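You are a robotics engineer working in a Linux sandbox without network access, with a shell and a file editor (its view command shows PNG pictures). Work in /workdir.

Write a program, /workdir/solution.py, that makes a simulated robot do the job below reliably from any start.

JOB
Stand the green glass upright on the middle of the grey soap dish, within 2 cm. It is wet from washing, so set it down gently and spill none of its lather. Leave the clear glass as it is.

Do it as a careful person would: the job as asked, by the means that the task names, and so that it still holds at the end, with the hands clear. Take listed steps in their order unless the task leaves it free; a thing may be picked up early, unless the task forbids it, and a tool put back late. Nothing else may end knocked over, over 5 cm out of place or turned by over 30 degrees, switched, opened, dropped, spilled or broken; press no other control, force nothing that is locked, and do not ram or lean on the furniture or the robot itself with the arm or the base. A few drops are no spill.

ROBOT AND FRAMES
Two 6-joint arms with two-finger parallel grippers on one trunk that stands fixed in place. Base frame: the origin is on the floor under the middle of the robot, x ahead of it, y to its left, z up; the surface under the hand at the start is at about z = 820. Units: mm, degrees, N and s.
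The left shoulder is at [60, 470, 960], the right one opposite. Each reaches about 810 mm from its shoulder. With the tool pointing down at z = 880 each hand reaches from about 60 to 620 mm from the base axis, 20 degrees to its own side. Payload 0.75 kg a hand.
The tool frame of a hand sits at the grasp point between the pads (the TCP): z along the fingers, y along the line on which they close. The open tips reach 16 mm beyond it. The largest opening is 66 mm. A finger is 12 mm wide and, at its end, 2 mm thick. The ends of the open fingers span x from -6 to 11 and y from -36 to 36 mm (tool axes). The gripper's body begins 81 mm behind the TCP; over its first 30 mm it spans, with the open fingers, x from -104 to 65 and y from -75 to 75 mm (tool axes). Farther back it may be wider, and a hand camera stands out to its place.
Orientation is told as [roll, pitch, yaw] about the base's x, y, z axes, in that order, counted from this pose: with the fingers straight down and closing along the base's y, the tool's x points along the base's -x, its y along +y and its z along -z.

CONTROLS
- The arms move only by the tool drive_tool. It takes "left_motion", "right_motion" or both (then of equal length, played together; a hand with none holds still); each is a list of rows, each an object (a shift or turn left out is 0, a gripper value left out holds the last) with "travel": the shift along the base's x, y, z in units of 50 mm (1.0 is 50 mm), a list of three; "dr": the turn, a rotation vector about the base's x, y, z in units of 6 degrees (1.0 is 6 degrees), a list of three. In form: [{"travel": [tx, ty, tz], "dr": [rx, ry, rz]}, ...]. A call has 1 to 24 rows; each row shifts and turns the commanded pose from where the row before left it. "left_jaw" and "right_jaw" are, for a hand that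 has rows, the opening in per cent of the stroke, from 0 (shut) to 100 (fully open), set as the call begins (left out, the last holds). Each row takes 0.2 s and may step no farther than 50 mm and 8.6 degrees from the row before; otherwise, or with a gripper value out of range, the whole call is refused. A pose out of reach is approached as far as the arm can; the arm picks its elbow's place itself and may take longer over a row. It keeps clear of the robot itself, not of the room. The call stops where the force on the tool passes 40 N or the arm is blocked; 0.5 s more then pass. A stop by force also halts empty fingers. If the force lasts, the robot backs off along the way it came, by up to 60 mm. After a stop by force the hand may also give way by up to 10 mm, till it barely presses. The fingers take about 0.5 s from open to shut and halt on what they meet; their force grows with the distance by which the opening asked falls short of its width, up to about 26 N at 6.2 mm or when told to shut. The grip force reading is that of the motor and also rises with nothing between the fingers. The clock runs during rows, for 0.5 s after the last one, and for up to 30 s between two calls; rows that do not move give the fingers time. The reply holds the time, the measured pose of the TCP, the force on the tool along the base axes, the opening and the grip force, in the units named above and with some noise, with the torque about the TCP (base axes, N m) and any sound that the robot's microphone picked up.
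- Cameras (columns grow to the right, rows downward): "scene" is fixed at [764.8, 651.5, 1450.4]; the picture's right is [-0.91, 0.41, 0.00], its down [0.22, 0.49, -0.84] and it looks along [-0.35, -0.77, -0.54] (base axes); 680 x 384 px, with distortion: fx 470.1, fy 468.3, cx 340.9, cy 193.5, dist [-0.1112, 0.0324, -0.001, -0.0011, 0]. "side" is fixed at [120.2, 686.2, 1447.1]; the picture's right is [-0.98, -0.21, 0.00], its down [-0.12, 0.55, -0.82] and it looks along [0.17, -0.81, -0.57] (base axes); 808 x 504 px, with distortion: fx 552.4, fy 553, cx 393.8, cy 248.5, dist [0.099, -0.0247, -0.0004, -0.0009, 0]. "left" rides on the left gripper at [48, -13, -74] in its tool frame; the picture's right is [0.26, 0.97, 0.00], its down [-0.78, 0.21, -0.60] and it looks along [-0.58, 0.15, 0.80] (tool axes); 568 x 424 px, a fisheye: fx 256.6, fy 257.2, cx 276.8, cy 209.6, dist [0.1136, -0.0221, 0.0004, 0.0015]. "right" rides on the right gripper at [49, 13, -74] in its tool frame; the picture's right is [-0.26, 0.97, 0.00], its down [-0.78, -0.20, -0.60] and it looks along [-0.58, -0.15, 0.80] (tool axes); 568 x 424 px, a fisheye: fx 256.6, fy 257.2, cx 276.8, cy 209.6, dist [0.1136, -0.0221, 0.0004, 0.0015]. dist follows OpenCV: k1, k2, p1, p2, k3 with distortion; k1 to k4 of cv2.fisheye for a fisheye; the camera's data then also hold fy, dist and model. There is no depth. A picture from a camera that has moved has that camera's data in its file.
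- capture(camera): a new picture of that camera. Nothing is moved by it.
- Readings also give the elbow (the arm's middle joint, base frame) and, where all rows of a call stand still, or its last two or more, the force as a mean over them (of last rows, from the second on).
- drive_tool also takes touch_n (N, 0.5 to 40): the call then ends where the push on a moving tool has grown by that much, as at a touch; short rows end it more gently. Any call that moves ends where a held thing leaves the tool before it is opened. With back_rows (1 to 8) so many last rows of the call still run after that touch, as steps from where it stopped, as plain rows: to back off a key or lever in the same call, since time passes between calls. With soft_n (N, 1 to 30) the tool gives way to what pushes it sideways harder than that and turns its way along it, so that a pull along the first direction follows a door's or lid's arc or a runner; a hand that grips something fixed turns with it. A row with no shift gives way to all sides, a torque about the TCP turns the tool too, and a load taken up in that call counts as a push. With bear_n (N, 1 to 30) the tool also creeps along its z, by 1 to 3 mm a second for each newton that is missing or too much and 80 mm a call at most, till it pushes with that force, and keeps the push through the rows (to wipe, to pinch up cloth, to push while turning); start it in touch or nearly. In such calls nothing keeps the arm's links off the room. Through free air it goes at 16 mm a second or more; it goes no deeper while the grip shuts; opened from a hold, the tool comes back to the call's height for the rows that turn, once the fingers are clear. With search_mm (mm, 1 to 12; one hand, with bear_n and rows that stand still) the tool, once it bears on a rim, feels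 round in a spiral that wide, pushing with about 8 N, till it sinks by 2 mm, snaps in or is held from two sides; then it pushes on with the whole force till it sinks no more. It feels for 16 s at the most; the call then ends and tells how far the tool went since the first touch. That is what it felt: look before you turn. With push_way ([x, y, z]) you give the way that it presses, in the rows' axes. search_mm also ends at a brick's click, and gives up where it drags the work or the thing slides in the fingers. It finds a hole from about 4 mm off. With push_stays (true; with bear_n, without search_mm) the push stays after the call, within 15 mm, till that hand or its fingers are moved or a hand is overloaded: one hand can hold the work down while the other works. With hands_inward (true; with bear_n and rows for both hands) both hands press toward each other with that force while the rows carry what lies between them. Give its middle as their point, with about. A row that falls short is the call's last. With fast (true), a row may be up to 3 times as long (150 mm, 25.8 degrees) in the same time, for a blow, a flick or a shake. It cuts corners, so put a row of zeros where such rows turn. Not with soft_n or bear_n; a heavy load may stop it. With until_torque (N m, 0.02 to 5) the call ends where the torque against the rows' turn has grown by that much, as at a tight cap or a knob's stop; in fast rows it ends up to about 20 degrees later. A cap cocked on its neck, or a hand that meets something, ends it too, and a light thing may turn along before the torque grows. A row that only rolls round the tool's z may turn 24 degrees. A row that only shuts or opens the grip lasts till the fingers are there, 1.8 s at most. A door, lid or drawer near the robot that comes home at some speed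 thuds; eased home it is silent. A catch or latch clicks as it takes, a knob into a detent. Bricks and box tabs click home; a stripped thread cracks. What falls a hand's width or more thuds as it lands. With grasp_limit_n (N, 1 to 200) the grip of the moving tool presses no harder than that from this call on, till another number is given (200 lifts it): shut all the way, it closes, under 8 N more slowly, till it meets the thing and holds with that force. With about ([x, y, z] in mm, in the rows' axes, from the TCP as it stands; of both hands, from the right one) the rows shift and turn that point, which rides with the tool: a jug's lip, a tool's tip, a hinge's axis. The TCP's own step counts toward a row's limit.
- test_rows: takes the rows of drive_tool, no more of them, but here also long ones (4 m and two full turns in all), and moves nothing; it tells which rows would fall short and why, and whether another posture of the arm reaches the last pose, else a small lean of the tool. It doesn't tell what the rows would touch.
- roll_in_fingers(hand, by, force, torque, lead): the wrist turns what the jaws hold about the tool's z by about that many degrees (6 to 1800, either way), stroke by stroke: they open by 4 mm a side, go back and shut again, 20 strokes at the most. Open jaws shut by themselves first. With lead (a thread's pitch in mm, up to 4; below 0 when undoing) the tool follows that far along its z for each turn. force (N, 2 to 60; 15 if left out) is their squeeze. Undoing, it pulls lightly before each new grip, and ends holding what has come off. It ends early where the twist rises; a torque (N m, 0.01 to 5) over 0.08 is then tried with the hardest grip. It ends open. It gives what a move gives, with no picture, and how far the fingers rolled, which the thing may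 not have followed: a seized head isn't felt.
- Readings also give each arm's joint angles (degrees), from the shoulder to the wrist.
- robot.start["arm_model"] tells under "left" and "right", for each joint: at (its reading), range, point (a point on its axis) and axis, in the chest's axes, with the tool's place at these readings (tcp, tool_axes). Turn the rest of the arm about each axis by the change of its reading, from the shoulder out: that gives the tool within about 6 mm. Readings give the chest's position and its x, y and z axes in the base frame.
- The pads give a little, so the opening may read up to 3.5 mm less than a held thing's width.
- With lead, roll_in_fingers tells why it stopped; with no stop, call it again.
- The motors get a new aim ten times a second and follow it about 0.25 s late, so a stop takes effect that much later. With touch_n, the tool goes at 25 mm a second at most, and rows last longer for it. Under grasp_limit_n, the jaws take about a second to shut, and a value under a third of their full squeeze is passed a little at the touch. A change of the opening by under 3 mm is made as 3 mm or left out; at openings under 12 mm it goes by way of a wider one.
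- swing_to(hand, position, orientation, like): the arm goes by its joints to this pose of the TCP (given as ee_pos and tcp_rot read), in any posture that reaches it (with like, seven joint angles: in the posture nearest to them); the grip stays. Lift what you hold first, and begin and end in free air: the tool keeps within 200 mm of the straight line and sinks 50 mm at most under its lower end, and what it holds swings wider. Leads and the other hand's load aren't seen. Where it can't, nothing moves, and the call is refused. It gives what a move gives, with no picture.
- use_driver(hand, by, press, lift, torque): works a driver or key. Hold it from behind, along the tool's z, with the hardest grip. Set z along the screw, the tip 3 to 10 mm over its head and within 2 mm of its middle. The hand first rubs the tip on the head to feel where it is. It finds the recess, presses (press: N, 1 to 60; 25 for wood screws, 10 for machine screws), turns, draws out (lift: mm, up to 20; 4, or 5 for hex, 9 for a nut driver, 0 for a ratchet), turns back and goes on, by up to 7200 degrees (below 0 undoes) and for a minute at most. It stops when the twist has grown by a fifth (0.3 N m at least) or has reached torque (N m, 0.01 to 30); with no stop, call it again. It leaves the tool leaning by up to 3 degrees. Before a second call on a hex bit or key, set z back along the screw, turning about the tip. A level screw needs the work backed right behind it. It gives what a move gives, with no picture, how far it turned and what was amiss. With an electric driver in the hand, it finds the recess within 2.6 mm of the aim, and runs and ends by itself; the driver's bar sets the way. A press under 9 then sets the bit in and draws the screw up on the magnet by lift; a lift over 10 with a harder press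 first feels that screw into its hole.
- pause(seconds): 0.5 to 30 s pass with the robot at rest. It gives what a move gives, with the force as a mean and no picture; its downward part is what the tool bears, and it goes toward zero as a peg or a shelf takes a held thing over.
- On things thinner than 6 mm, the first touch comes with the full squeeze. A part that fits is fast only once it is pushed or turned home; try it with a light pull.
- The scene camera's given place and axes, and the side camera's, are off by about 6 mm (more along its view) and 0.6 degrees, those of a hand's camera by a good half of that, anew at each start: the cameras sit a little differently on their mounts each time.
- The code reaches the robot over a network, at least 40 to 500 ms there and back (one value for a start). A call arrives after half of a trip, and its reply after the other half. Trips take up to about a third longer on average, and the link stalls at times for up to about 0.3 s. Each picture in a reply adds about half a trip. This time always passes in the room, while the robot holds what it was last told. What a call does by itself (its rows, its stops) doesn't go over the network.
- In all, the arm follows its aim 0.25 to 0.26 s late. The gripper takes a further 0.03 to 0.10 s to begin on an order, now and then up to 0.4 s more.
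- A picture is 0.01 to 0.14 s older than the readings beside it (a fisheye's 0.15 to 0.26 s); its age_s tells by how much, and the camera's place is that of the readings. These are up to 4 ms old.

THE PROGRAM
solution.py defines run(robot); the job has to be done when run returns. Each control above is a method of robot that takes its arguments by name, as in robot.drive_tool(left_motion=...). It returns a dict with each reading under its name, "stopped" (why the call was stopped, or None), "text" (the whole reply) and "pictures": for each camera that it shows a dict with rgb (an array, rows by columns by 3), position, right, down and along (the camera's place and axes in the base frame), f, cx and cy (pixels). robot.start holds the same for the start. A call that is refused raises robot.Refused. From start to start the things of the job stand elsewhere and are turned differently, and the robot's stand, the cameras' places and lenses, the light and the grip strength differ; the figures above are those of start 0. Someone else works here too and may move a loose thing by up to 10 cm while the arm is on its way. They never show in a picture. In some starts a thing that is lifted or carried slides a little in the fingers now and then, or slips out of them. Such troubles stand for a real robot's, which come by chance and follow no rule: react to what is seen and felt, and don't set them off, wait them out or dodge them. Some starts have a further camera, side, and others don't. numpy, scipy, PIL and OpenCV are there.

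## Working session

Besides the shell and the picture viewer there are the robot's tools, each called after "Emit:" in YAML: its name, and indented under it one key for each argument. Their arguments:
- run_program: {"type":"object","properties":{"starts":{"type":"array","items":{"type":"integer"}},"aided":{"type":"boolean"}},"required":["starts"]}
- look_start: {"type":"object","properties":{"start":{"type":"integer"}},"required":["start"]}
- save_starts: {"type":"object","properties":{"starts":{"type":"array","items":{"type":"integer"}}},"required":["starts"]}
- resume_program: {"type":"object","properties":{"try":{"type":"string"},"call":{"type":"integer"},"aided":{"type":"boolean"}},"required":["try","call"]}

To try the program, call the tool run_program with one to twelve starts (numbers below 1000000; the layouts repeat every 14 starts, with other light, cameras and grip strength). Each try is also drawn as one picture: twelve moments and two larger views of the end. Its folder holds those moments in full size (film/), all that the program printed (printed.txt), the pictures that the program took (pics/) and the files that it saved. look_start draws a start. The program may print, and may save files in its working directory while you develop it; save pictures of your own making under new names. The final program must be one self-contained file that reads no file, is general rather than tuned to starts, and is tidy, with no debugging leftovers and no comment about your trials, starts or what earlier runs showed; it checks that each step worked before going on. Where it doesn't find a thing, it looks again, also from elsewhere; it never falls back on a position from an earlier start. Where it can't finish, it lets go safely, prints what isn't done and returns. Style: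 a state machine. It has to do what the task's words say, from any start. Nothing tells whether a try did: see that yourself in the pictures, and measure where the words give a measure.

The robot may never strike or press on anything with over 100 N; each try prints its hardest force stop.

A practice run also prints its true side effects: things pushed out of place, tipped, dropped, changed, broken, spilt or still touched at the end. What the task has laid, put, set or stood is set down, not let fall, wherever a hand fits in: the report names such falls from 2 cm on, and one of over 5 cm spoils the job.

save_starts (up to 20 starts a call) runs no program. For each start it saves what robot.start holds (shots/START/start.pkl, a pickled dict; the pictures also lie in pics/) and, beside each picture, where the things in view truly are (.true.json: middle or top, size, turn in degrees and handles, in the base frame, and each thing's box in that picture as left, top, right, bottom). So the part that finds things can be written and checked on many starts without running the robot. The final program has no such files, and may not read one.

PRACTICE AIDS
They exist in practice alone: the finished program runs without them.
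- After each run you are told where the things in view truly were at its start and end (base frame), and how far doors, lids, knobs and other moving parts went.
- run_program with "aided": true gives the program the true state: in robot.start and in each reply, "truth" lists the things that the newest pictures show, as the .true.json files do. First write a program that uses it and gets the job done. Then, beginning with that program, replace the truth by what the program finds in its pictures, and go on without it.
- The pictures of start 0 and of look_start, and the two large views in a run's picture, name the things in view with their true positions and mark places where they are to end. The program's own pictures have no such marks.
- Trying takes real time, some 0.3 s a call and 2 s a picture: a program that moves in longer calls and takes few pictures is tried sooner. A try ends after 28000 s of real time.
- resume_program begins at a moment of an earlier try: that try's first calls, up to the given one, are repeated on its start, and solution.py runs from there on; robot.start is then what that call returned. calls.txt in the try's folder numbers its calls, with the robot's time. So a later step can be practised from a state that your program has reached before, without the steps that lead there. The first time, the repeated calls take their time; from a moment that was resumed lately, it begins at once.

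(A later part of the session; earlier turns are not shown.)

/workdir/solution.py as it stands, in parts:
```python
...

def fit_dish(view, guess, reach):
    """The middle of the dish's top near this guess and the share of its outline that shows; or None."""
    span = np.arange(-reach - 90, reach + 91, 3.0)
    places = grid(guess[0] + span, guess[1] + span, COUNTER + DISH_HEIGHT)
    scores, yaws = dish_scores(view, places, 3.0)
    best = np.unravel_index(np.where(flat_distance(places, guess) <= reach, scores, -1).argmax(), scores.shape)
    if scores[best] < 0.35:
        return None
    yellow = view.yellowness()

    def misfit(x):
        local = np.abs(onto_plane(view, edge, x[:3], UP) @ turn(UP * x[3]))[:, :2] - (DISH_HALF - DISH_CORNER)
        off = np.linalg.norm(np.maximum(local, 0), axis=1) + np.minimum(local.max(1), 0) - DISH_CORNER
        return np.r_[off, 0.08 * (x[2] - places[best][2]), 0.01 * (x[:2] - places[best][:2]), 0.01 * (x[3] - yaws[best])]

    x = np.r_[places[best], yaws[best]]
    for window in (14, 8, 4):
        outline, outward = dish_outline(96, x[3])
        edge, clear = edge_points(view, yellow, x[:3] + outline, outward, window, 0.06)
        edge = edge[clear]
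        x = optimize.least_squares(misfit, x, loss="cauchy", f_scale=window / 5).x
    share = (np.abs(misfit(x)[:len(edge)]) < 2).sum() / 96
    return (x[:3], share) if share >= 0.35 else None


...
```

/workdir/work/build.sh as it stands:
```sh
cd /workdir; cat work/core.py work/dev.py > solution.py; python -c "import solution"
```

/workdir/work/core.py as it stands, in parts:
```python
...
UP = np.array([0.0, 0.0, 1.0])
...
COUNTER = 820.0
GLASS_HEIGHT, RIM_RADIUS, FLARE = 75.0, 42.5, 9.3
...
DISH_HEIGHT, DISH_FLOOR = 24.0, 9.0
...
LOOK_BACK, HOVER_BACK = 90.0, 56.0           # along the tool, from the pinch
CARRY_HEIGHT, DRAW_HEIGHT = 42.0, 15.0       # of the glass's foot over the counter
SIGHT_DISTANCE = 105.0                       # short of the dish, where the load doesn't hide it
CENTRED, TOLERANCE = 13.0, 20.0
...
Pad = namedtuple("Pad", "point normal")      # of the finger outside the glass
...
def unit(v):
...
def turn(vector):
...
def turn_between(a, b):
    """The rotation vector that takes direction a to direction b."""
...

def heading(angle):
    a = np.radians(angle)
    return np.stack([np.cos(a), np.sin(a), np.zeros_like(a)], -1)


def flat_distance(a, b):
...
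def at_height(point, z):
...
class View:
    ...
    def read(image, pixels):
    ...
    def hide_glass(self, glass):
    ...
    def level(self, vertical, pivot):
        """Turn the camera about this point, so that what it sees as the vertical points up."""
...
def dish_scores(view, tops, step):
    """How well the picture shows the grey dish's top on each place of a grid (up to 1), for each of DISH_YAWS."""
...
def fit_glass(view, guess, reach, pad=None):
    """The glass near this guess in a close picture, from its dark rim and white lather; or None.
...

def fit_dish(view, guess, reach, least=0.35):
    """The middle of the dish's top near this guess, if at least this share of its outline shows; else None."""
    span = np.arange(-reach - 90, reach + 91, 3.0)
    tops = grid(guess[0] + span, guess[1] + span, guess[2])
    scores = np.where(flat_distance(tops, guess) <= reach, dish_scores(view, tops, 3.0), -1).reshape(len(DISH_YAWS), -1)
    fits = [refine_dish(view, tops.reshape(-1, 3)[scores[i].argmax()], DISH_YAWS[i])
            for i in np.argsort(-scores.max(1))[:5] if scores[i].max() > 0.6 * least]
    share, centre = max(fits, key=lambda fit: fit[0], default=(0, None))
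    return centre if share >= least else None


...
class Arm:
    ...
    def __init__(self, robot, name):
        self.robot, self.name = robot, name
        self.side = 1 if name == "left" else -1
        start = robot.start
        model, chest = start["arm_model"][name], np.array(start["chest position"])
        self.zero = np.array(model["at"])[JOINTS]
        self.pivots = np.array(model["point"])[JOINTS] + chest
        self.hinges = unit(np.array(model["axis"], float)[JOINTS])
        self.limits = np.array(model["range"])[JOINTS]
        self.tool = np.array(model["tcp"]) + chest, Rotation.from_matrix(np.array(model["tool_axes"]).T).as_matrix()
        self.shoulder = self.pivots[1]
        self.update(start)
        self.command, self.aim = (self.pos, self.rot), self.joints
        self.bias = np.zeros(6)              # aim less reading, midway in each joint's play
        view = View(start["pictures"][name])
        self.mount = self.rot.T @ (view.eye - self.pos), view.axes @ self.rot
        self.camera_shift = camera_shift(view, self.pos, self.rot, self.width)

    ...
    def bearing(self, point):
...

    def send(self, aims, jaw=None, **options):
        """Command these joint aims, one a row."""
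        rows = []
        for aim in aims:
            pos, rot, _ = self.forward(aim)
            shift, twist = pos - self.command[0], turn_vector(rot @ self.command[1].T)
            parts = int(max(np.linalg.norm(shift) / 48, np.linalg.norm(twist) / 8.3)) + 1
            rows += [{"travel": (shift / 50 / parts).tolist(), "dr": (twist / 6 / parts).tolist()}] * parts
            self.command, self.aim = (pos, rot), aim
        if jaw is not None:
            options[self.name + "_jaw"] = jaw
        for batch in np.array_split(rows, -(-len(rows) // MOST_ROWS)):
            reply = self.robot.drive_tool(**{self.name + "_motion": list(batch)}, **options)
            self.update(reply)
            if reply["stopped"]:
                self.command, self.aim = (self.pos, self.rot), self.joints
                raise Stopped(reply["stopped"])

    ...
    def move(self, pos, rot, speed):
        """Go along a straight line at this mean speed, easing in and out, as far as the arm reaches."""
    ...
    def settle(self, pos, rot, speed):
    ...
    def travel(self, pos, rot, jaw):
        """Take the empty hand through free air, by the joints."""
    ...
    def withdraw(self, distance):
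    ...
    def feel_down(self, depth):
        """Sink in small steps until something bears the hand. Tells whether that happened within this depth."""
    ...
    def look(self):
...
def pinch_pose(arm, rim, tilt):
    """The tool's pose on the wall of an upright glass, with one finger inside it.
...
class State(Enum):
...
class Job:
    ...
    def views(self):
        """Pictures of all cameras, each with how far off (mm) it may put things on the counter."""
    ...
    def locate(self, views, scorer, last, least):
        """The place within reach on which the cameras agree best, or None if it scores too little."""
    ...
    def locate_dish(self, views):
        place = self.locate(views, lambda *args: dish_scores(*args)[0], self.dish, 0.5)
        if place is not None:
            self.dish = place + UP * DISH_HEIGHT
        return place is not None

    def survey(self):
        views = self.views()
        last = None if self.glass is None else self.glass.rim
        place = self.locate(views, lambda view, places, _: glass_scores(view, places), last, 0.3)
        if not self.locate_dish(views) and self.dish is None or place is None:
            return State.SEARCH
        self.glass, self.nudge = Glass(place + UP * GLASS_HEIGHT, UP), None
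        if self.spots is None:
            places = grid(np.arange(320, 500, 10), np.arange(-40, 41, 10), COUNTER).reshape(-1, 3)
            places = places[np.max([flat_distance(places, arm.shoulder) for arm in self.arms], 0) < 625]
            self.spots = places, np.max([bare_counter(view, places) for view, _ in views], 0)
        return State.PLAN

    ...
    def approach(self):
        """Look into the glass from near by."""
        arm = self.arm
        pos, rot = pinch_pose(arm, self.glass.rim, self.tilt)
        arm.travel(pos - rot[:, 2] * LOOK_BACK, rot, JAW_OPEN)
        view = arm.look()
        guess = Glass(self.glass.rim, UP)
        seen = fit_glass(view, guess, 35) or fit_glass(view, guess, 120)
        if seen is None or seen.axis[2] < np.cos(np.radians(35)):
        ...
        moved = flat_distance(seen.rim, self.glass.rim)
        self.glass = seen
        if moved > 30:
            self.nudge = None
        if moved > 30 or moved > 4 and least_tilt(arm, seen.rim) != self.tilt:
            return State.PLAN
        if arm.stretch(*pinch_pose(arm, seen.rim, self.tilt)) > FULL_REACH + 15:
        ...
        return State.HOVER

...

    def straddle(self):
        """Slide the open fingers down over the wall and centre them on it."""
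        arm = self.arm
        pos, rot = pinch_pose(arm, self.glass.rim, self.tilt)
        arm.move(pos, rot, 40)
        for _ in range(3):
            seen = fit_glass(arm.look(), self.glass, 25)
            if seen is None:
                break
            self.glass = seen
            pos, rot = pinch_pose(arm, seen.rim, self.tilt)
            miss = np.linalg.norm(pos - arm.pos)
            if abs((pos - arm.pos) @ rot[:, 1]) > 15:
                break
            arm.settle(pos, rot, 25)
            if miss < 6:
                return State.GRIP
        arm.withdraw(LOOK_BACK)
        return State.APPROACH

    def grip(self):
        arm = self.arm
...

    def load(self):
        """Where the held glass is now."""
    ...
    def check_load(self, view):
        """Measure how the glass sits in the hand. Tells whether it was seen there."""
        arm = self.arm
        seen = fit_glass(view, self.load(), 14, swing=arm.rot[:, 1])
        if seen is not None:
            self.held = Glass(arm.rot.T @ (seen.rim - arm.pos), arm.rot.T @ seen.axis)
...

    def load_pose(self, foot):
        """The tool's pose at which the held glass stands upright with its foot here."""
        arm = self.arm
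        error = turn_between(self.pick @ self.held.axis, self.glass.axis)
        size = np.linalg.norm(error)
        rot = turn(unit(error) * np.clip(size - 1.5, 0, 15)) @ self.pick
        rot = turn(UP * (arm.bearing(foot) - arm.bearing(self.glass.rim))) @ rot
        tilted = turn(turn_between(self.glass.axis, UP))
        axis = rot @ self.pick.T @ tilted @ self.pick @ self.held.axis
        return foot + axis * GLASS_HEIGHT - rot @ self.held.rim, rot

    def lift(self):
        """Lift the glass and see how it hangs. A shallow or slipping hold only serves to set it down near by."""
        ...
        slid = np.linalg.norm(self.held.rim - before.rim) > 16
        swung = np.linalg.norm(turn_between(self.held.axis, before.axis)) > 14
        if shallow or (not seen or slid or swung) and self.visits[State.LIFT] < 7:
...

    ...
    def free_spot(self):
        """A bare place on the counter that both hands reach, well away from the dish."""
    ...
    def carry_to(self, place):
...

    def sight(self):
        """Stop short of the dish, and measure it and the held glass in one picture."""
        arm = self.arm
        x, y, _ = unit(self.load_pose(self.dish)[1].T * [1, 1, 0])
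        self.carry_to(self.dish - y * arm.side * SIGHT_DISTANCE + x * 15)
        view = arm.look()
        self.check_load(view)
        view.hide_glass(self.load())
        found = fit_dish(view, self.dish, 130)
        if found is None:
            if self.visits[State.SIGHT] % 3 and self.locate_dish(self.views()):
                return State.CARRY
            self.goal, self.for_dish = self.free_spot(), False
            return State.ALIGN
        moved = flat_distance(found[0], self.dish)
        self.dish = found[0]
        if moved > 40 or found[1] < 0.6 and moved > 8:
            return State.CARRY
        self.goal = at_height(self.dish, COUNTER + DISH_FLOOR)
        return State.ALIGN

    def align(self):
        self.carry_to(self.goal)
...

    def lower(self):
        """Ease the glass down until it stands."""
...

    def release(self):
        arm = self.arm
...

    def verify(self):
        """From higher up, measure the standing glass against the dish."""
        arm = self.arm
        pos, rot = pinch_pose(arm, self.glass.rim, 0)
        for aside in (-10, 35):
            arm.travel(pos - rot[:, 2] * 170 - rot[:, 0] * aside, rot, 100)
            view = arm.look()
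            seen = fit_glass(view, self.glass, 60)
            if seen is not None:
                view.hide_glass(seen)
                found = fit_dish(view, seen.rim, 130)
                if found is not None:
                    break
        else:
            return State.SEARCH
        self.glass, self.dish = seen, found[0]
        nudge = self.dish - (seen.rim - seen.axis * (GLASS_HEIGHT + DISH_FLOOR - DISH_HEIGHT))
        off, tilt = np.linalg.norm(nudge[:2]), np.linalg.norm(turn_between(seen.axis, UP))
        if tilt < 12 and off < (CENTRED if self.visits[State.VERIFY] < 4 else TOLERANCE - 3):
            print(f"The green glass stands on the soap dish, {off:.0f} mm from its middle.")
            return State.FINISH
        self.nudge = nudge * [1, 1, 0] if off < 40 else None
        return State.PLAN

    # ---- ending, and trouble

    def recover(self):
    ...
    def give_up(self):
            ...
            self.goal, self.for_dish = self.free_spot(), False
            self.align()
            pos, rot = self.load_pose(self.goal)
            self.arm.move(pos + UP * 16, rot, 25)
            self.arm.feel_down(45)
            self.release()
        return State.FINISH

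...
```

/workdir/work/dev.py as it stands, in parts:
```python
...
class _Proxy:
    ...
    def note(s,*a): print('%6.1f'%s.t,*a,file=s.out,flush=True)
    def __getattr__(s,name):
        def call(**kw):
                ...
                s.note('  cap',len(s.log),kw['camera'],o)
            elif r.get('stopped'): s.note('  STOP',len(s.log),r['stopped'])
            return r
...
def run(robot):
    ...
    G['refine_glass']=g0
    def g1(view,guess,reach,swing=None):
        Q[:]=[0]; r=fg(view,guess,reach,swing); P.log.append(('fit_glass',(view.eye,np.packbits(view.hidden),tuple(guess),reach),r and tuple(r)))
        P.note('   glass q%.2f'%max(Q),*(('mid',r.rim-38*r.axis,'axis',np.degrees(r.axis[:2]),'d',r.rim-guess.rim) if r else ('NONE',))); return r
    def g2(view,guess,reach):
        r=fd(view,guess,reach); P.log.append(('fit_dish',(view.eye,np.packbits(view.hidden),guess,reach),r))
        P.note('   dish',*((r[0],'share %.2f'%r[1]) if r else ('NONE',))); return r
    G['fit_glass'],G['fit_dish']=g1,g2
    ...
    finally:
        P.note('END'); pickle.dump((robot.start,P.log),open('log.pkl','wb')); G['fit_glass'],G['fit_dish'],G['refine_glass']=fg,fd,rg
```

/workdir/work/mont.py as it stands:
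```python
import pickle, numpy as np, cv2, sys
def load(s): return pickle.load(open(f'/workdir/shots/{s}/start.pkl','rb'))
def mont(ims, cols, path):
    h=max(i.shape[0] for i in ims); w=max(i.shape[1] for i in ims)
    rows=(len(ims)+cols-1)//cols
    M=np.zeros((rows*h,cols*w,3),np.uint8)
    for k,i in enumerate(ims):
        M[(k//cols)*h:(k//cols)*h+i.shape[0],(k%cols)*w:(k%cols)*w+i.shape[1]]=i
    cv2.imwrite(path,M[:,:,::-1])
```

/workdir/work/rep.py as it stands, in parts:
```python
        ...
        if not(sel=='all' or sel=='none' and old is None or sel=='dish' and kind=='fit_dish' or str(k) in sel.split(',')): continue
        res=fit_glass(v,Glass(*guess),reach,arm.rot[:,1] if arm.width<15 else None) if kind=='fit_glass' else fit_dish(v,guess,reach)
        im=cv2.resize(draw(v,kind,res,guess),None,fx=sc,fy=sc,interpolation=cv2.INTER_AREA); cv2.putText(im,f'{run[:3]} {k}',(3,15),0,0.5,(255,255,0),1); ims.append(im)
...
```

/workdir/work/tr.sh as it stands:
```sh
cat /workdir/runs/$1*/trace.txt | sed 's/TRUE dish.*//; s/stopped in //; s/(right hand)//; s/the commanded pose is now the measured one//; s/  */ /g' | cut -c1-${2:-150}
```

```bash
cd /workdir/work; python - <<'E'
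s=open('core.py').read()
def rep(a,b):
    global s
    assert s.count(a)==1,(a,s.count(a)); s=s.replace(a,b)
def block(start,end,new):
    global s
    a=s.index(start); b=s.index(end,a); s=s[:a]+new+s[b:]
rep('''def heading(angle):''','''def angle_between(a, b):
    return np.linalg.norm(turn_between(a, b))


def heading(angle):''')
rep('''SIGHT_DISTANCE = 105.0                       # short of the dish, where the load doesn't hide it''',
    '''SIGHT_DISTANCES = 55.0, 110.0                # short of the dish, so that the load doesn't hide it''')
rep('''def fit_dish(view, guess, reach, least=0.35):
    """The middle of the dish's top near this guess, if at least this share of its outline shows; else None."""
''','''def fit_dish(view, guess, reach):
    """The middle of the dish's top near this guess in a close picture; or None."""
''')
rep("if scores[i].max() > 0.6 * least]","if scores[i].max() > 0.2]")
rep('''    share, centre = max(fits, key=lambda fit: fit[0], default=(0, None))
    return centre if share >= least else None''','''    quality, centre = max(fits, key=lambda fit: fit[0], default=(0, None))
    return centre if quality > 0.34 else None''')
rep('''        self.bias = np.zeros(6)              # aim less reading, midway in each joint's play
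''','''        self.bias = np.zeros(6)              # aim less reading, midway in each joint's play
        self.slant = UP                      # the vertical as the hand's camera sees it, at bearing 0
''')
rep('''    def send(self, aims''','''    def vertical(self, point):
        """The vertical as the hand's camera sees it there: the hand leans a little from how it is read."""
        return turn(UP * self.bearing(point)) @ self.slant

    def learn_vertical(self, glass):
        if angle_between(glass.axis, UP) < 9:
            self.slant = turn(-UP * self.bearing(glass.rim)) @ glass.axis

    def send(self, aims''')
rep('''        place = self.locate(views, lambda *args: dish_scores(*args)[0], self.dish, 0.5)
''','''        place = self.locate(views, lambda view, places, step: dish_scores(view, places + UP * DISH_HEIGHT, step).max(0),
                            self.dish, 0.5)
''')
rep('''    def survey(self):''','''    def measure_dish(self, view, glass, guess):
        """The middle of the dish's top in a picture of the working hand that shows this glass before it; or None."""
        view.hide_glass(glass)
        view.level(self.arm.vertical(glass.rim), glass.rim)
        return fit_dish(view, guess, 130)

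    def survey(self):''')
rep('''        self.glass = seen
        return State.STRADDLE
''','''        self.glass = seen
        if flat_distance(seen.rim, self.dish) > 110:
            arm.learn_vertical(seen)
        return State.STRADDLE
''')
block('    def straddle(self):','    def grip(self):','''    def straddle(self):
        """Slide the open fingers down over the wall and centre them on it, unless they tip or shift the glass."""
        arm = self.arm
        before = self.glass
        arm.move(*pinch_pose(arm, before.rim, self.tilt), 40)
        for _ in range(3):
            seen = fit_glass(arm.look(), self.glass, 25)
            if seen is None or angle_between(seen.axis, before.axis) > 5:
                break
            self.glass = seen
            pos, rot = pinch_pose(arm, seen.rim, self.tilt)
            miss = np.linalg.norm(pos - arm.pos)
            if abs((pos - arm.pos) @ rot[:, 1]) > 15:
                break
            arm.settle(pos, rot, 25)
            if miss < 6:
                return State.GRIP
        arm.withdraw(LOOK_BACK)
        return State.APPROACH

''')
rep('''        seen = fit_glass(view, self.load(), 14, swing=arm.rot[:, 1])
''','''        inward = -arm.side * arm.rot[:, 1]
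        seen = fit_glass(view, self.load(), 14, Pad(arm.pos - inward * arm.width / 2, inward))
''')
block('    def load_pose(self, foot):','    def lift(self):','''    def load_pose(self, foot):
        """The tool's pose at which the held glass stands upright with its foot here."""
        vertical = self.arm.vertical(foot)
        rot = turn(UP * (self.arm.bearing(foot) - self.arm.bearing(self.glass.rim))) @ self.pick
        lean = turn_between(rot @ self.held.axis, vertical)
        rot = turn(unit(lean) * np.clip(np.linalg.norm(lean) - 1.5, 0, 15)) @ rot
        axis = turn(turn_between(vertical, UP)) @ rot @ self.held.axis
        return foot + axis * GLASS_HEIGHT - rot @ self.held.rim, rot

''')
rep("swung = np.linalg.norm(turn_between(self.held.axis, before.axis)) > 14","swung = angle_between(self.held.axis, before.axis) > 14")
block('    def sight(self):','    def align(self):','''    def sight(self):
        """Stop short of the dish, and measure it and the held glass in one picture."""
        arm = self.arm
        x, y, _ = unit(self.load_pose(self.dish)[1].T * [1, 1, 0])
        for distance in SIGHT_DISTANCES:
            self.carry_to(self.dish - y * arm.side * distance + x * 15)
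            view = arm.look()
            self.check_load(view)
            found = self.measure_dish(view, self.load(), self.dish)
            if found is not None:
                moved, self.dish = flat_distance(found, self.dish), found
                self.goal = at_height(found, COUNTER + DISH_FLOOR)
                return State.CARRY if moved > 25 else State.ALIGN
        if self.visits[State.SIGHT] % 3 and self.locate_dish(self.views()):
            return State.CARRY
        self.goal, self.for_dish = self.free_spot(), False
        return State.ALIGN

''')
block('    def lower(self):','    def release(self):','''    def touch_down(self):
        """Ease the glass down at its goal. Tells how far above that it came to stand; None if nothing bore it."""
        pos, rot = self.load_pose(self.goal)
        self.arm.move(pos + UP * min(18, self.level - self.goal[2] - 7), rot, 25)
        return self.arm.pos[2] - pos[2] if self.arm.feel_down(45) else None

    def lower(self):
        """Set the glass down. Where it meets nothing, or the dish's edge, lift it and aim anew."""
        height = self.touch_down()
        if height is not None and (height < (13 if self.for_dish else 20) or self.visits[State.LOWER] > 8):
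            return State.RELEASE
        self.arm.move(*self.load_pose(at_height(self.goal, self.level)), 30)
        self.nudge = None
        self.locate_dish(self.views())
        return State.CARRY

''')
block('    def verify(self):','    # ---- ending','''    def verify(self):
        """From higher up, measure the standing glass against the dish."""
        arm = self.arm
        pos, rot = pinch_pose(arm, self.glass.rim, 0)
        for aside in (-10, 35):
            arm.travel(pos - rot[:, 2] * 170 - rot[:, 0] * aside, rot, 100)
            view = arm.look()
            seen = fit_glass(view, self.glass, 60)
            if seen is None:
                continue
            axis = turn(turn_between(arm.vertical(seen.rim), UP)) @ seen.axis
            base = seen.rim - axis * (GLASS_HEIGHT + DISH_FLOOR - DISH_HEIGHT)
            found = self.measure_dish(view, seen, base)
            if found is None:
                continue
            self.glass, self.dish = seen, found
            off = flat_distance(found, base)
            allowed = CENTRED if self.visits[State.VERIFY] < 4 else TOLERANCE - 3
            if off < allowed and angle_between(axis, UP) < 7:
                print(f"The green glass stands on the soap dish, {off:.0f} mm from its middle.")
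                return State.FINISH
            self.nudge = at_height(found - base, 0) if off < 40 else None
            return State.PLAN
        return State.SEARCH

''')
rep('''            self.align()
            pos, rot = self.load_pose(self.goal)
            self.arm.move(pos + UP * 16, rot, 25)
            self.arm.feel_down(45)
            self.release()''','''            self.align()
            self.touch_down()
            self.release()''')
open('core.py','w').write(s)
d=open('dev_v2.py').read()
d=d.replace("def g1(view,guess,reach,swing=None):","def g1(view,guess,reach,pad=None):").replace("fg(view,guess,reach,swing)","fg(view,guess,reach,pad)")
d=d.replace("""        r=fd(view,guess,reach); P.log.append(('fit_dish',(view.eye,np.packbits(view.hidden),guess,reach),r))
        P.note('   dish',*((r[0],'share %.2f'%r[1]) if r else ('NONE',))); return r""","""        Q[:]=[0]; r=fd(view,guess,reach); P.log.append(('fit_dish',(view.eye,np.packbits(view.hidden),guess,reach),None if r is None else (r,max(Q))))
        P.note('   dish','NONE' if r is None else r,'share %.2f'%max(Q)); return r
    rd=refine_dish
    def g3(*a):
        r=rd(*a); Q.append(r[0]); return r
    G['refine_dish']=g3""")
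d=d.replace("G['refine_glass']=fg,fd,rg","G['refine_glass']=fg,fd,rg; G['refine_dish']=rd")
d=d.replace("r['stopped'])","r['stopped'][:90].replace('\\n',' '))")
open('dev.py','w').write(d)
E
sed -i "s/arm.rot\[:,1\] if arm.width<15 else None/Pad(arm.pos+arm.side*arm.rot[:,1]*arm.width\/2,-arm.side*arm.rot[:,1]) if arm.width<15 else None/" rep.py
sh build.sh; cat t7.py; time python t7.py 0 4
```

```text
from mont import *; import json,time,warnings; from core import *
class Fake:
    def __init__(s,st): s.start=st
for s in range(int(sys.argv[1]),60,int(sys.argv[2])):
    st=load(s); L={}
    for c in ('left','right','scene','side'):
        for t in json.load(open(f'../shots/{s}/pics/000_{c}.true.json'))['things']: L[t['name']+(str(int(t['size'][2])) if t['name']=='glass' else '')]=np.array(t['centre'])
    del st['pictures']['side']
    t0=time.time(); j=Job(Fake(st)); t1=time.time(); j.visits[State.SURVEY]=1; n=j.survey(); t2=time.time()
    V=j.views(); P=grid(np.arange(120,900,6.),np.arange(-760,760,6.),820); o=[]
    for sc,T in ((lambda v,p,_:glass_scores(v,p),L['glass75']),(lambda *a:dish_scores(*a)[0],L['soap dish'])):
        tot=0
        for v,e in V: q=np.maximum(sc(v,P,6.),0)**2; tot=tot+0.8*ndimage.maximum_filter(q,2*int(e/6)+1)+0.2*q
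        tot*=np.min([flat_distance(P,a.shoulder) for a in j.arms],0)<800
        d=flat_distance(P,T); o.append((round(tot[d<40].max(),2),round(tot[d>100].max(),2)))
    sp=j.free_spot(); k=np.argmin(flat_distance(j.spots[0],sp))
    print(s,n.name,(j.glass.rim-L['glass75'])[:2],(j.dish-L['soap dish'])[:2],np.array(o).ravel(),'spot',sp[:2],round(j.spots[1][k],2),int(flat_distance(sp,L['soap dish'])),'tilt',least_tilt(j.arms[1],L['glass75']+UP*38),np.round(j.arms[1].camera_shift,1),'%.1f %.1f'%(t1-t0,t2-t1))
0 PLAN [8. 8.] [5. 0.] [1.72       0.28       0.34       0.75999999] spot [380.   0.] 1.0 209 tilt 0 [ 0.2  1.1 -3.3] 0.1 0.8
4 PLAN [2. 9.] [-10.   5.] [1.6        0.49       0.64999998 0.73000002] spot [380. -20.] 1.0 199 tilt 0 [ 2.1 -1.1  4.8] 0.1 0.8
8 PLAN [ 5. -9.] [-3. -4.] [1.51       0.22       1.08000004 0.63      ] spot [380.   0.] 1.0 239 tilt 0 [-2.8 -0.   5.5] 0.1 0.8
12 PLAN [-1.  1.] [-3. -4.] [1.32       0.59       1.16999996 0.62      ] spot [400. -30.] 1.0 207 tilt 0 [-3.3 -1.5  6.7] 0.1 0.8
16 PLAN [4. 8.] [ 6. -3.] [1.24       0.4        0.54000002 0.62      ] spot [320. -40.] 1.0 195 tilt 10 [-4.   1.  -0.2] 0.1 0.8
20 PLAN [  0. -31.] [  4. -13.] [1.08       0.23       0.81       0.54000002] spot [340. -40.] 1.0 215 tilt 40 [-1.3  1.5  0. ] 0.1 0.8
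24 PLAN [ 0. 25.] [10. 19.] [1.54       0.23       0.80000001 0.54000002] spot [380.   0.] 1.0 238 tilt 0 [-4.4 -0.4  0.6] 0.1 0.8
28 PLAN [ 26. -16.] [11. -6.] [1.51       0.34       0.54000002 0.56999999] spot [380. -10.] 1.0 218 tilt 0 [-2.8  0.7  4.6] 0.1 0.9
32 PLAN [2. 3.] [-4. -1.] [1.68       0.35       0.60000002 0.61000001] spot [400. -20.] 1.0 206 tilt 0 [ 1.3  0.7 -0.7] 0.1 0.9
36 PLAN [5. 3.] [-3.  2.] [1.65       0.31       1.26999998 0.58999997] spot [380.   0.] 1.0 239 tilt 0 [-0.5  0.8 -0.4] 0.1 0.8
40 PLAN [ -7. -11.] [-9. -4.] [1.54       0.38       1.16999996 0.70999998] spot [410. -20.] 1.0 204 tilt 0 [-2.4  1.8  0.9] 0.1 0.8
44 PLAN [-8.  2.] [-6. -9.] [1.28       0.39       0.47       0.88999999] spot [320. -40.] 1.0 195 tilt 10 [ 0.7  4.5 -0.6] 0.1 0.8
48 PLAN [24. 17.] [28. 11.] [1.06       0.22       0.69999999 0.75      ] spot [370. -20.] 1.0 186 tilt 40 [-2.  -1.2  4.9] 0.1 0.8
52 PLAN [-6.  1.] [10.  1.] [1.18       0.1        0.85000002 0.63      ] spot [380.   0.] 1.0 238 tilt 0 [-2.8 -3.3  1.9] 0.1 0.8
56 PLAN [ -4. -16.] [-13. -12.] [1.73       0.61       0.51999998 0.64999998] spot [390.   0.] 1.0 213 tilt 0 [ 0.2 -0.8  0.7] 0.1 0.8
real	0m25.770s
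user	0m33.197s
sys	0m1.947s
```

```bash
cd /workdir/work; sed -i 's/(lambda \*a:dish_scores(\*a)\[0\],/(lambda v,p,st:dish_scores(v,p+UP*24,st).max(0),/; s/np.array(o).ravel()/" ".join("%.2f"%q for q in np.array(o).ravel())/; s/del st\[.pictures.\]\[.side.\]/st["pictures"].pop("side",None)/' t7.py; python t7.py 0 1 | cut -c1-75 | awk '{print}' | sed 's/  */ /g' | column -c 200
```

```text
bash: column: command not found
```

Emit:
run_program:
  starts: [24,25,26,18,34,23]
  aided: true

```text
start 24: the program ran to its end; ended at 89 s after 53 calls; force stops 0; side effects: none; picture: runs/021_start24/film.png
truly, at the start (base frame, mm): glass middle [690.0, -383.0, 857.0], turned -103.0 degrees; soap dish middle [338.0, 235.0, 832.0], turned -33.0 degrees; microfibre cloth middle [534.0, -427.0, 827.0], its own corners [[467.0, -348.0, 821.0], [465.0, -361.0, 823.0], [461.0, -359.0, 827.0], [472.0, -351.0, 831.0]], 27% lying open; white lid middle [585.0, 445.0, 1030.0], turned -60.0 degrees
truly, at the end (base frame, mm): glass middle [342.0, 241.0, 867.0], turned -37.0 degrees; soap dish middle [338.0, 235.0, 832.0], turned -33.0 degrees; white lid middle [585.0, 445.0, 1030.0], turned -60.0 degrees; water bottle middle [585.0, 445.0, 926.0], turned -60.0 degrees; microfibre cloth middle [534.0, -427.0, 827.0], its own corners [[467.0, -348.0, 821.0], [465.0, -361.0, 823.0], [461.0, -359.0, 827.0], [472.0, -351.0, 831.0]], 27% lying open; dish soap pump middle [673.0, 499.0, 991.0], slid to -0.0 (shut 0.0, open 15.0); top right drawer middle [431.0, 420.0, 664.0], slid to 0.0 (shut 0.0, open 380.0); notice card middle [477.0, -620.0, 820.0], turned -90.0 degrees
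truly, parts that move: dish soap pump slides from 0 (shut) to 15 (open) mm: -0 at the start, -0 to -0 on the way, -0 at the end; foam soap pump slides from 0 (shut) to 15 (open) mm: -0 at the start, -0 to -0 on the way, -0 at the end; socket lid turns from 0 (shut) to 100 (open) degrees: -0 at the start, -0 to -0 on the way, -0 at the end; tap lever turns from 0 (shut) to 25 (open) degrees: -0 at the start, -0 to -0 on the way, -0 at the end; temperature lever turns from -45 (shut) to 45 (open) degrees: -3 at the start, -3 to -3 on the way, -3 at the end; drain stopper turns from 0 (shut) to 90 (open) degrees: 90 at the start, 90 to 90 on the way, 90 at the end; top right drawer slides from 0 (shut) to 380 (open) mm: 0 at the start, 0 to 0 on the way, 0 at the end
The green glass stands on the soap dish, 7 mm from its middle.

start 25: the program ran to its end; ended at 216 s after 147 calls; force stops 0; side effects: glass green tipped; glass green was dropped, not set down; picture: runs/021_start25/film.png
truly, at the start (base frame, mm): glass middle [731.0, -375.0, 857.0], turned -164.0 degrees; soap dish middle [305.0, 147.0, 832.0], turned 67.0 degrees; microfibre cloth middle [534.0, -427.0, 827.0], its own corners [[467.0, -348.0, 821.0], [465.0, -361.0, 823.0], [461.0, -359.0, 827.0], [472.0, -351.0, 831.0]], 27% lying open; glass middle [685.0, -518.0, 862.0], turned -90.0 degrees; notice card middle [477.0, -620.0, 820.0], turned -90.0 degrees; foam soap pump middle [839.0, -509.0, 980.0], slid to -0.0 (shut 0.0, open 15.0)
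truly, at the end (base frame, mm): glass middle [661.0, -115.0, 710.0], turned -147.0 degrees; soap dish middle [305.0, 147.0, 832.0], turned 67.0 degrees; white lid middle [585.0, 445.0, 1030.0], turned -60.0 degrees; water bottle middle [585.0, 445.0, 926.0], turned -60.0 degrees; microfibre cloth middle [534.0, -427.0, 827.0], its own corners [[467.0, -348.0, 821.0], [465.0, -361.0, 823.0], [461.0, -359.0, 827.0], [472.0, -351.0, 831.0]], 27% lying open; dish soap pump middle [673.0, 499.0, 991.0], slid to -0.0 (shut 0.0, open 15.0); top right drawer middle [431.0, 420.0, 664.0], slid to 0.0 (shut 0.0, open 380.0); notice card middle [477.0, -620.0, 820.0], turned -90.0 degrees
truly, parts that move: foam soap pump slides from 0 (shut) to 15 (open) mm: -0 at the start, -0 to -0 on the way, -0 at the end; dish soap pump slides from 0 (shut) to 15 (open) mm: -0 at the start, -0 to -0 on the way, -0 at the end; tap lever turns from 0 (shut) to 25 (open) degrees: -0 at the start, -0 to -0 on the way, -0 at the end; temperature lever turns from -45 (shut) to 45 (open) degrees: -3 at the start, -3 to -3 on the way, -3 at the end; socket lid turns from 0 (shut) to 100 (open) degrees: -0 at the start, -0 to -0 on the way, -0 at the end; drain stopper turns from 0 (shut) to 90 (open) degrees: 90 at the start, 88.3 to 90 on the way, 88.3 at the end; top right drawer slides from 0 (shut) to 380 (open) mm: 0 at the start, 0 to 0 on the way, 0 at the end
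CARRY was stopped: stopped in row 11 (right hand): the held thing left the tool; the commanded pose is now the measured one
Not done: the green glass isn't known to stand on the soap dish, as the green glass or the soap dish can't be found.

start 26: the program ran to its end; ended at 90 s after 54 calls; force stops 0; side effects: none; picture: runs/021_start26/film.png
truly, at the start (base frame, mm): glass middle [667.0, -365.0, 857.0], turned -92.0 degrees; soap dish middle [297.0, 150.0, 832.0], turned -27.0 degrees; microfibre cloth middle [534.0, -427.0, 827.0], its own corners [[467.0, -348.0, 821.0], [465.0, -361.0, 823.0], [461.0, -359.0, 827.0], [472.0, -351.0, 831.0]], 27% lying open
truly, at the end (base frame, mm): glass middle [298.0, 152.0, 867.0], turned -52.0 degrees; soap dish middle [297.0, 150.0, 832.0], turned -27.0 degrees; white lid middle [585.0, 445.0, 1030.0], turned -60.0 degrees; water bottle middle [585.0, 445.0, 926.0], turned -60.0 degrees; microfibre cloth middle [534.0, -427.0, 827.0], its own corners [[467.0, -348.0, 821.0], [465.0, -361.0, 823.0], [461.0, -359.0, 827.0], [472.0, -351.0, 831.0]], 27% lying open; dish soap pump middle [673.0, 499.0, 991.0], slid to -0.0 (shut 0.0, open 15.0); top right drawer middle [431.0, 420.0, 664.0], slid to 0.0 (shut 0.0, open 380.0); notice card middle [477.0, -620.0, 820.0], turned -90.0 degrees
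truly, parts that move: top right drawer slides from 0 (shut) to 380 (open) mm: 0 at the start, 0 to 0 on the way, 0 at the end; foam soap pump slides from 0 (shut) to 15 (open) mm: -0 at the start, -0 to -0 on the way, -0 at the end; socket lid turns from 0 (shut) to 100 (open) degrees: -0 at the start, -0 to -0 on the way, -0 at the end; tap lever turns from 0 (shut) to 25 (open) degrees: -0 at the start, -0 to -0 on the way, -0 at the end; temperature lever turns from -45 (shut) to 45 (open) degrees: -3 at the start, -3 to -3 on the way, -3 at the end; drain stopper turns from 0 (shut) to 90 (open) degrees: 90 at the start, 90 to 90 on the way, 90 at the end; dish soap pump slides from 0 (shut) to 15 (open) mm: -0 at the start, -0 to -0 on the way, -0 at the end
The green glass stands on the soap dish, 2 mm from its middle.

start 18: the program ran to its end; ended at 87 s after 53 calls; force stops 0; side effects: none; picture: runs/021_start18/film.png
truly, at the start (base frame, mm): glass middle [682.0, -403.0, 857.0], turned 62.0 degrees; soap dish middle [322.0, 171.0, 832.0], turned 70.0 degrees; microfibre cloth middle [534.0, -427.0, 827.0], its own corners [[467.0, -348.0, 821.0], [465.0, -361.0, 823.0], [461.0, -359.0, 827.0], [472.0, -351.0, 831.0]], 27% lying open
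truly, at the end (base frame, mm): glass middle [319.0, 165.0, 867.0], turned 118.0 degrees; soap dish middle [322.0, 171.0, 832.0], turned 71.0 degrees; white lid middle [585.0, 445.0, 1030.0], turned -60.0 degrees; water bottle middle [585.0, 445.0, 926.0], turned -60.0 degrees; microfibre cloth middle [534.0, -427.0, 827.0], its own corners [[467.0, -348.0, 821.0], [465.0, -361.0, 823.0], [461.0, -359.0, 827.0], [472.0, -351.0, 831.0]], 27% lying open; dish soap pump middle [673.0, 499.0, 991.0], slid to -0.0 (shut 0.0, open 15.0); top right drawer middle [431.0, 420.0, 664.0], slid to 0.0 (shut 0.0, open 380.0); notice card middle [477.0, -620.0, 820.0], turned -90.0 degrees
truly, parts that move: foam soap pump slides from 0 (shut) to 15 (open) mm: -0 at the start, -0 to -0 on the way, -0 at the end; socket lid turns from 0 (shut) to 100 (open) degrees: -0 at the start, -0 to -0 on the way, -0 at the end; tap lever turns from 0 (shut) to 25 (open) degrees: -0 at the start, -0 to -0 on the way, -0 at the end; temperature lever turns from -45 (shut) to 45 (open) degrees: -3 at the start, -3 to -3 on the way, -3 at the end; drain stopper turns from 0 (shut) to 90 (open) degrees: 90 at the start, 90 to 90 on the way, 90 at the end; dish soap pump slides from 0 (shut) to 15 (open) mm: -0 at the start, -0 to -0 on the way, -0 at the end; top right drawer slides from 0 (shut) to 380 (open) mm: 0 at the start, 0 to 0 on the way, 0 at the end
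The green glass stands on the soap dish, 6 mm from its middle.

start 34: the program ran to its end; ended at 121 s after 79 calls; force stops 2, the hardest at 40 N; side effects: none; picture: runs/021_start34/film.png
truly, at the start (base frame, mm): glass middle [786.0, -393.0, 857.0], turned -138.0 degrees; soap dish middle [422.0, 159.0, 832.0], turned -126.0 degrees; microfibre cloth middle [534.0, -427.0, 827.0], its own corners [[467.0, -348.0, 821.0], [465.0, -361.0, 823.0], [461.0, -359.0, 827.0], [472.0, -351.0, 831.0]], 27% lying open; white lid middle [585.0, 445.0, 1030.0], turned -60.0 degrees
truly, at the end (base frame, mm): glass middle [427.0, 165.0, 867.0], turned -72.0 degrees; soap dish middle [422.0, 159.0, 832.0], turned -126.0 degrees; white lid middle [585.0, 445.0, 1030.0], turned -60.0 degrees; water bottle middle [585.0, 445.0, 926.0], turned -60.0 degrees; microfibre cloth middle [534.0, -427.0, 827.0], its own corners [[467.0, -348.0, 821.0], [465.0, -361.0, 823.0], [461.0, -359.0, 827.0], [472.0, -351.0, 831.0]], 27% lying open; dish soap pump middle [673.0, 499.0, 991.0], slid to -0.0 (shut 0.0, open 15.0); top right drawer middle [431.0, 420.0, 664.0], slid to 0.0 (shut 0.0, open 380.0); notice card middle [477.0, -620.0, 820.0], turned -90.0 degrees
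truly, parts that move: dish soap pump slides from 0 (shut) to 15 (open) mm: -0 at the start, -0 to -0 on the way, -0 at the end; top right drawer slides from 0 (shut) to 380 (open) mm: 0 at the start, 0 to 0 on the way, 0 at the end; tap lever turns from 0 (shut) to 25 (open) degrees: -0 at the start, -0 to -0 on the way, -0 at the end; drain stopper turns from 0 (shut) to 90 (open) degrees: 90 at the start, 90 to 90 on the way, 90 at the end; temperature lever turns from -45 (shut) to 45 (open) degrees: -3 at the start, -3 to -3 on the way, -3 at the end; foam soap pump slides from 0 (shut) to 15 (open) mm: -0 at the start, -0 to -0 on the way, -0 at the end; socket lid turns from 0 (shut) to 100 (open) degrees: -0 at the start, -0 to -0 on the way, -0 at the end
The green glass stands on the soap dish, 8 mm from its middle.

start 23: the program ran to its end; ended at 116 s after 75 calls; force stops 0; side effects: none; picture: runs/021_start23/film.png
truly, at the start (base frame, mm): glass middle [761.0, -399.0, 857.0], turned 164.0 degrees; soap dish middle [424.0, 213.0, 832.0], turned 16.0 degrees; microfibre cloth middle [584.0, -427.0, 827.0], its own corners [[517.0, -348.0, 821.0], [515.0, -361.0, 823.0], [511.0, -359.0, 827.0], [522.0, -351.0, 831.0]], 27% lying open
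truly, at the end (base frame, mm): glass middle [427.0, 212.0, 867.0], turned -121.0 degrees; soap dish middle [424.0, 213.0, 832.0], turned 16.0 degrees; white lid middle [635.0, 445.0, 1030.0], turned -60.0 degrees; microfibre cloth middle [584.0, -427.0, 827.0], its own corners [[517.0, -348.0, 821.0], [515.0, -361.0, 823.0], [511.0, -359.0, 827.0], [522.0, -351.0, 831.0]], 27% lying open; water bottle middle [635.0, 445.0, 926.0], turned -60.0 degrees
truly, parts that move: drain stopper turns from 0 (shut) to 90 (open) degrees: 90 at the start, 90 to 90 on the way, 90 at the end; tap lever turns from 0 (shut) to 25 (open) degrees: -0 at the start, -0 to -0 on the way, -0 at the end; temperature lever turns from -45 (shut) to 45 (open) degrees: -3 at the start, -3 to -3 on the way, -3 at the end; foam soap pump slides from 0 (shut) to 15 (open) mm: -0 at the start, -0 to -0 on the way, -0 at the end; socket lid turns from 0 (shut) to 100 (open) degrees: -0 at the start, -0 to -0 on the way, -0 at the end; top right drawer slides from 0 (shut) to 380 (open) mm: 0 at the start, 0 to 0 on the way, 0 at the end; dish soap pump slides from 0 (shut) to 15 (open) mm: -0 at the start, -0 to -0 on the way, -0 at the end
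The green glass stands on the soap dish, 3 mm from its middle.
```

```bash
cd /workdir/work; sh tr.sh 021_start25 150 | head -60; cat calls.py
```

```text
 0.0 SURVEY
 0.0 PLAN
 4.2 APPROACH right [ 436. -351.9 1063.4] w 66.0 tilt 25 elbow 80
 9.1 cap 3 right TRUE glass [731.0, -375.0, 857.0] tilt 0 
 9.1 glass q0.82 mid [ 727.3 -376.7 846.7] axis [ 1.5 -2.4] d [ 14.3 -32.3 -10.4]
 9.1 PLAN right [ 653.2 -344.7 943.1] w 36.1 tilt 25 elbow 60
 9.1 APPROACH right [ 653.2 -344.7 943.1] w 36.1 tilt 25 elbow 60
 10.8 cap 6 right TRUE glass [731.0, -375.0, 857.0] tilt 0 
 10.8 glass q0.87 mid [ 728.6 -375.2 848.9] axis [ 1.7 -2.9] d [1.4 1.1 2.2]
 10.8 HOVER right [ 669.4 -374.4 944.8] w 36.1 tilt 25 elbow 60
 12.9 cap 9 right TRUE glass [731.0, -375.0, 857.0] tilt 0 
 12.9 glass q0.87 mid [ 729.4 -376.8 849.4] axis [ 2. -2.9] d [ 0.9 -1.6 0.5]
 12.9 STRADDLE right [ 681.3 -361.7 910. ] w 36.1 tilt 25 elbow 57
 15.7 cap 12 right TRUE glass [731.0, -375.0, 857.0] tilt 0 
 15.7 glass q0.90 mid [ 731.5 -378. 850.1] axis [ 2. -2.2] d [ 2.2 -0.8 0.7]
 17.2 GRIP right [ 710.6 -355.5 867.9] w 36.1 tilt 25 elbow 46
 19.5 LIFT right [ 711. -354.9 868.6] w 6.0 tilt 25 elbow 46
 19.5 held [ 1.2 35.9 -13.6] [ 23.1 14.9 -50.3]
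 22.1 cap 17 right TRUE glass [739.0, -372.0, 900.0] tilt 8 
 22.1 glass q0.77 mid [ 739.7 -374.6 892.9] axis [-4. -3.5] d [2.9 1. 2.7]
 22.1 CARRY right [ 711.6 -353.7 908.5] w 6.0 tilt 25 elbow 38
 26.4 STOP 19 row 11 : the held thing left the tool; the commanded pose is now th
 26.4 RECOVER right [ 564.8 -223.1 922.8] w 0.0 tilt 25 elbow 80
 29.3 PLAN right [ 544.9 -248.4 995.2] w 0.0 tilt 25 elbow 86
 29.3 APPROACH right [ 544.9 -248.4 995.2] w 0.0 tilt 0 elbow 86
 31.8 cap 23 right TRUE glass [661.0, -115.0, 710.0] tilt 80 
 31.8 glass q0.00 NONE
 31.8 glass q0.00 NONE
 31.8 SURVEY right [ 545.5 -257.4 958.5] w 36.1 tilt 0 elbow 70
 31.8 cap 26 scene TRUE glass [661.0, -115.0, 710.0] tilt 80 
 31.8 cap 27 right TRUE glass [661.0, -115.0, 710.0] tilt 80 
 31.8 cap 28 left TRUE glass [661.0, -115.0, 710.0] tilt 80 
 31.8 cap 29 side TRUE glass [661.0, -115.0, 710.0] tilt 80 
 31.8 PLAN right [ 545.7 -257.3 958.7] w 36.1 tilt 0 elbow 70
 31.8 APPROACH right [ 545.7 -257.3 958.7] w 36.1 tilt 40 elbow 70
 37.8 cap 31 right TRUE glass [661.0, -115.0, 710.0] tilt 80 
 37.8 glass q0.00 NONE
 37.8 glass q0.11 NONE
 37.8 SEARCH right [ 611.1 -139.7 952.8] w 36.1 tilt 40 elbow 70
 44.6 SURVEY right [ 300.5 -301.8 1090.3] w 66.0 tilt 40 elbow 97
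 44.6 cap 36 scene TRUE glass [661.0, -115.0, 710.0] tilt 80 
 44.6 cap 37 right TRUE glass [661.0, -115.0, 710.0] tilt 80 
 44.6 cap 38 left TRUE glass [661.0, -115.0, 710.0] tilt 80 
 44.6 cap 39 side TRUE glass [661.0, -115.0, 710.0] tilt 80 
 44.6 PLAN right [ 300.4 -302. 1090.5] w 66.0 tilt 40 elbow 97
 44.6 APPROACH right [ 300.4 -302. 1090.5] w 66.0 tilt 35 elbow 97
 51.2 cap 41 right TRUE glass [661.0, -115.0, 710.0] tilt 80 
 51.2 glass q0.00 NONE
 51.2 glass q0.00 NONE
 51.2 SURVEY right [ 604.4 -138.1 948.3] w 37.3 tilt 35 elbow 65
 51.2 cap 44 scene TRUE glass [661.0, -115.0, 710.0] tilt 80 
 51.2 cap 45 right TRUE glass [661.0, -115.0, 710.0] tilt 80 
 51.2 cap 46 left TRUE glass [661.0, -115.0, 710.0] tilt 80 
 51.2 cap 47 side TRUE glass [661.0, -115.0, 710.0] tilt 80 
 51.2 PLAN right [ 604.8 -138. 948.5] w 37.3 tilt 35 elbow 65
 51.2 APPROACH right [ 604.8 -138. 948.5] w 37.3 tilt 35 elbow 65
 55.4 cap 49 right TRUE glass [661.0, -115.0, 710.0] tilt 80 
 55.4 glass q0.00 NONE
 55.4 glass q0.00 NONE
 55.4 SEARCH right [ 610. -139.5 954. ] w 37.3 tilt 35 elbow 63
import sys,glob,pickle,numpy as np
np.set_printoptions(precision=1,suppress=True,linewidth=200)
st,log=pickle.load(open(glob.glob(f'/workdir/runs/{sys.argv[1]}*')[0]+'/log.pkl','rb')); last={h:np.array(st[h+'_ee_pos']) for h in('left','right')}
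for i,e in enumerate(log,1):
    if e[0]=='drive_tool':
        h='left' if 'left_motion' in e[1] else 'right'; r=e[2]; p=np.array(r[h+'_ee_pos']); rows=e[1][h+'_motion']
        if int(sys.argv[2])<=i<=int(sys.argv[3]): print(i,r['time_s'],h[0],len(rows),'cmd',50*np.sum([x['travel'] for x in rows],0),'got',p-last[h],'at',p,'F',np.array(r[h+'_contact_force']),'w',r[h+'_gripper_width'],r[h+'_gripper_force'],e[1].get(h+'_jaw',''))
        last={h:np.array(r[h+'_ee_pos']) for h in last}
```

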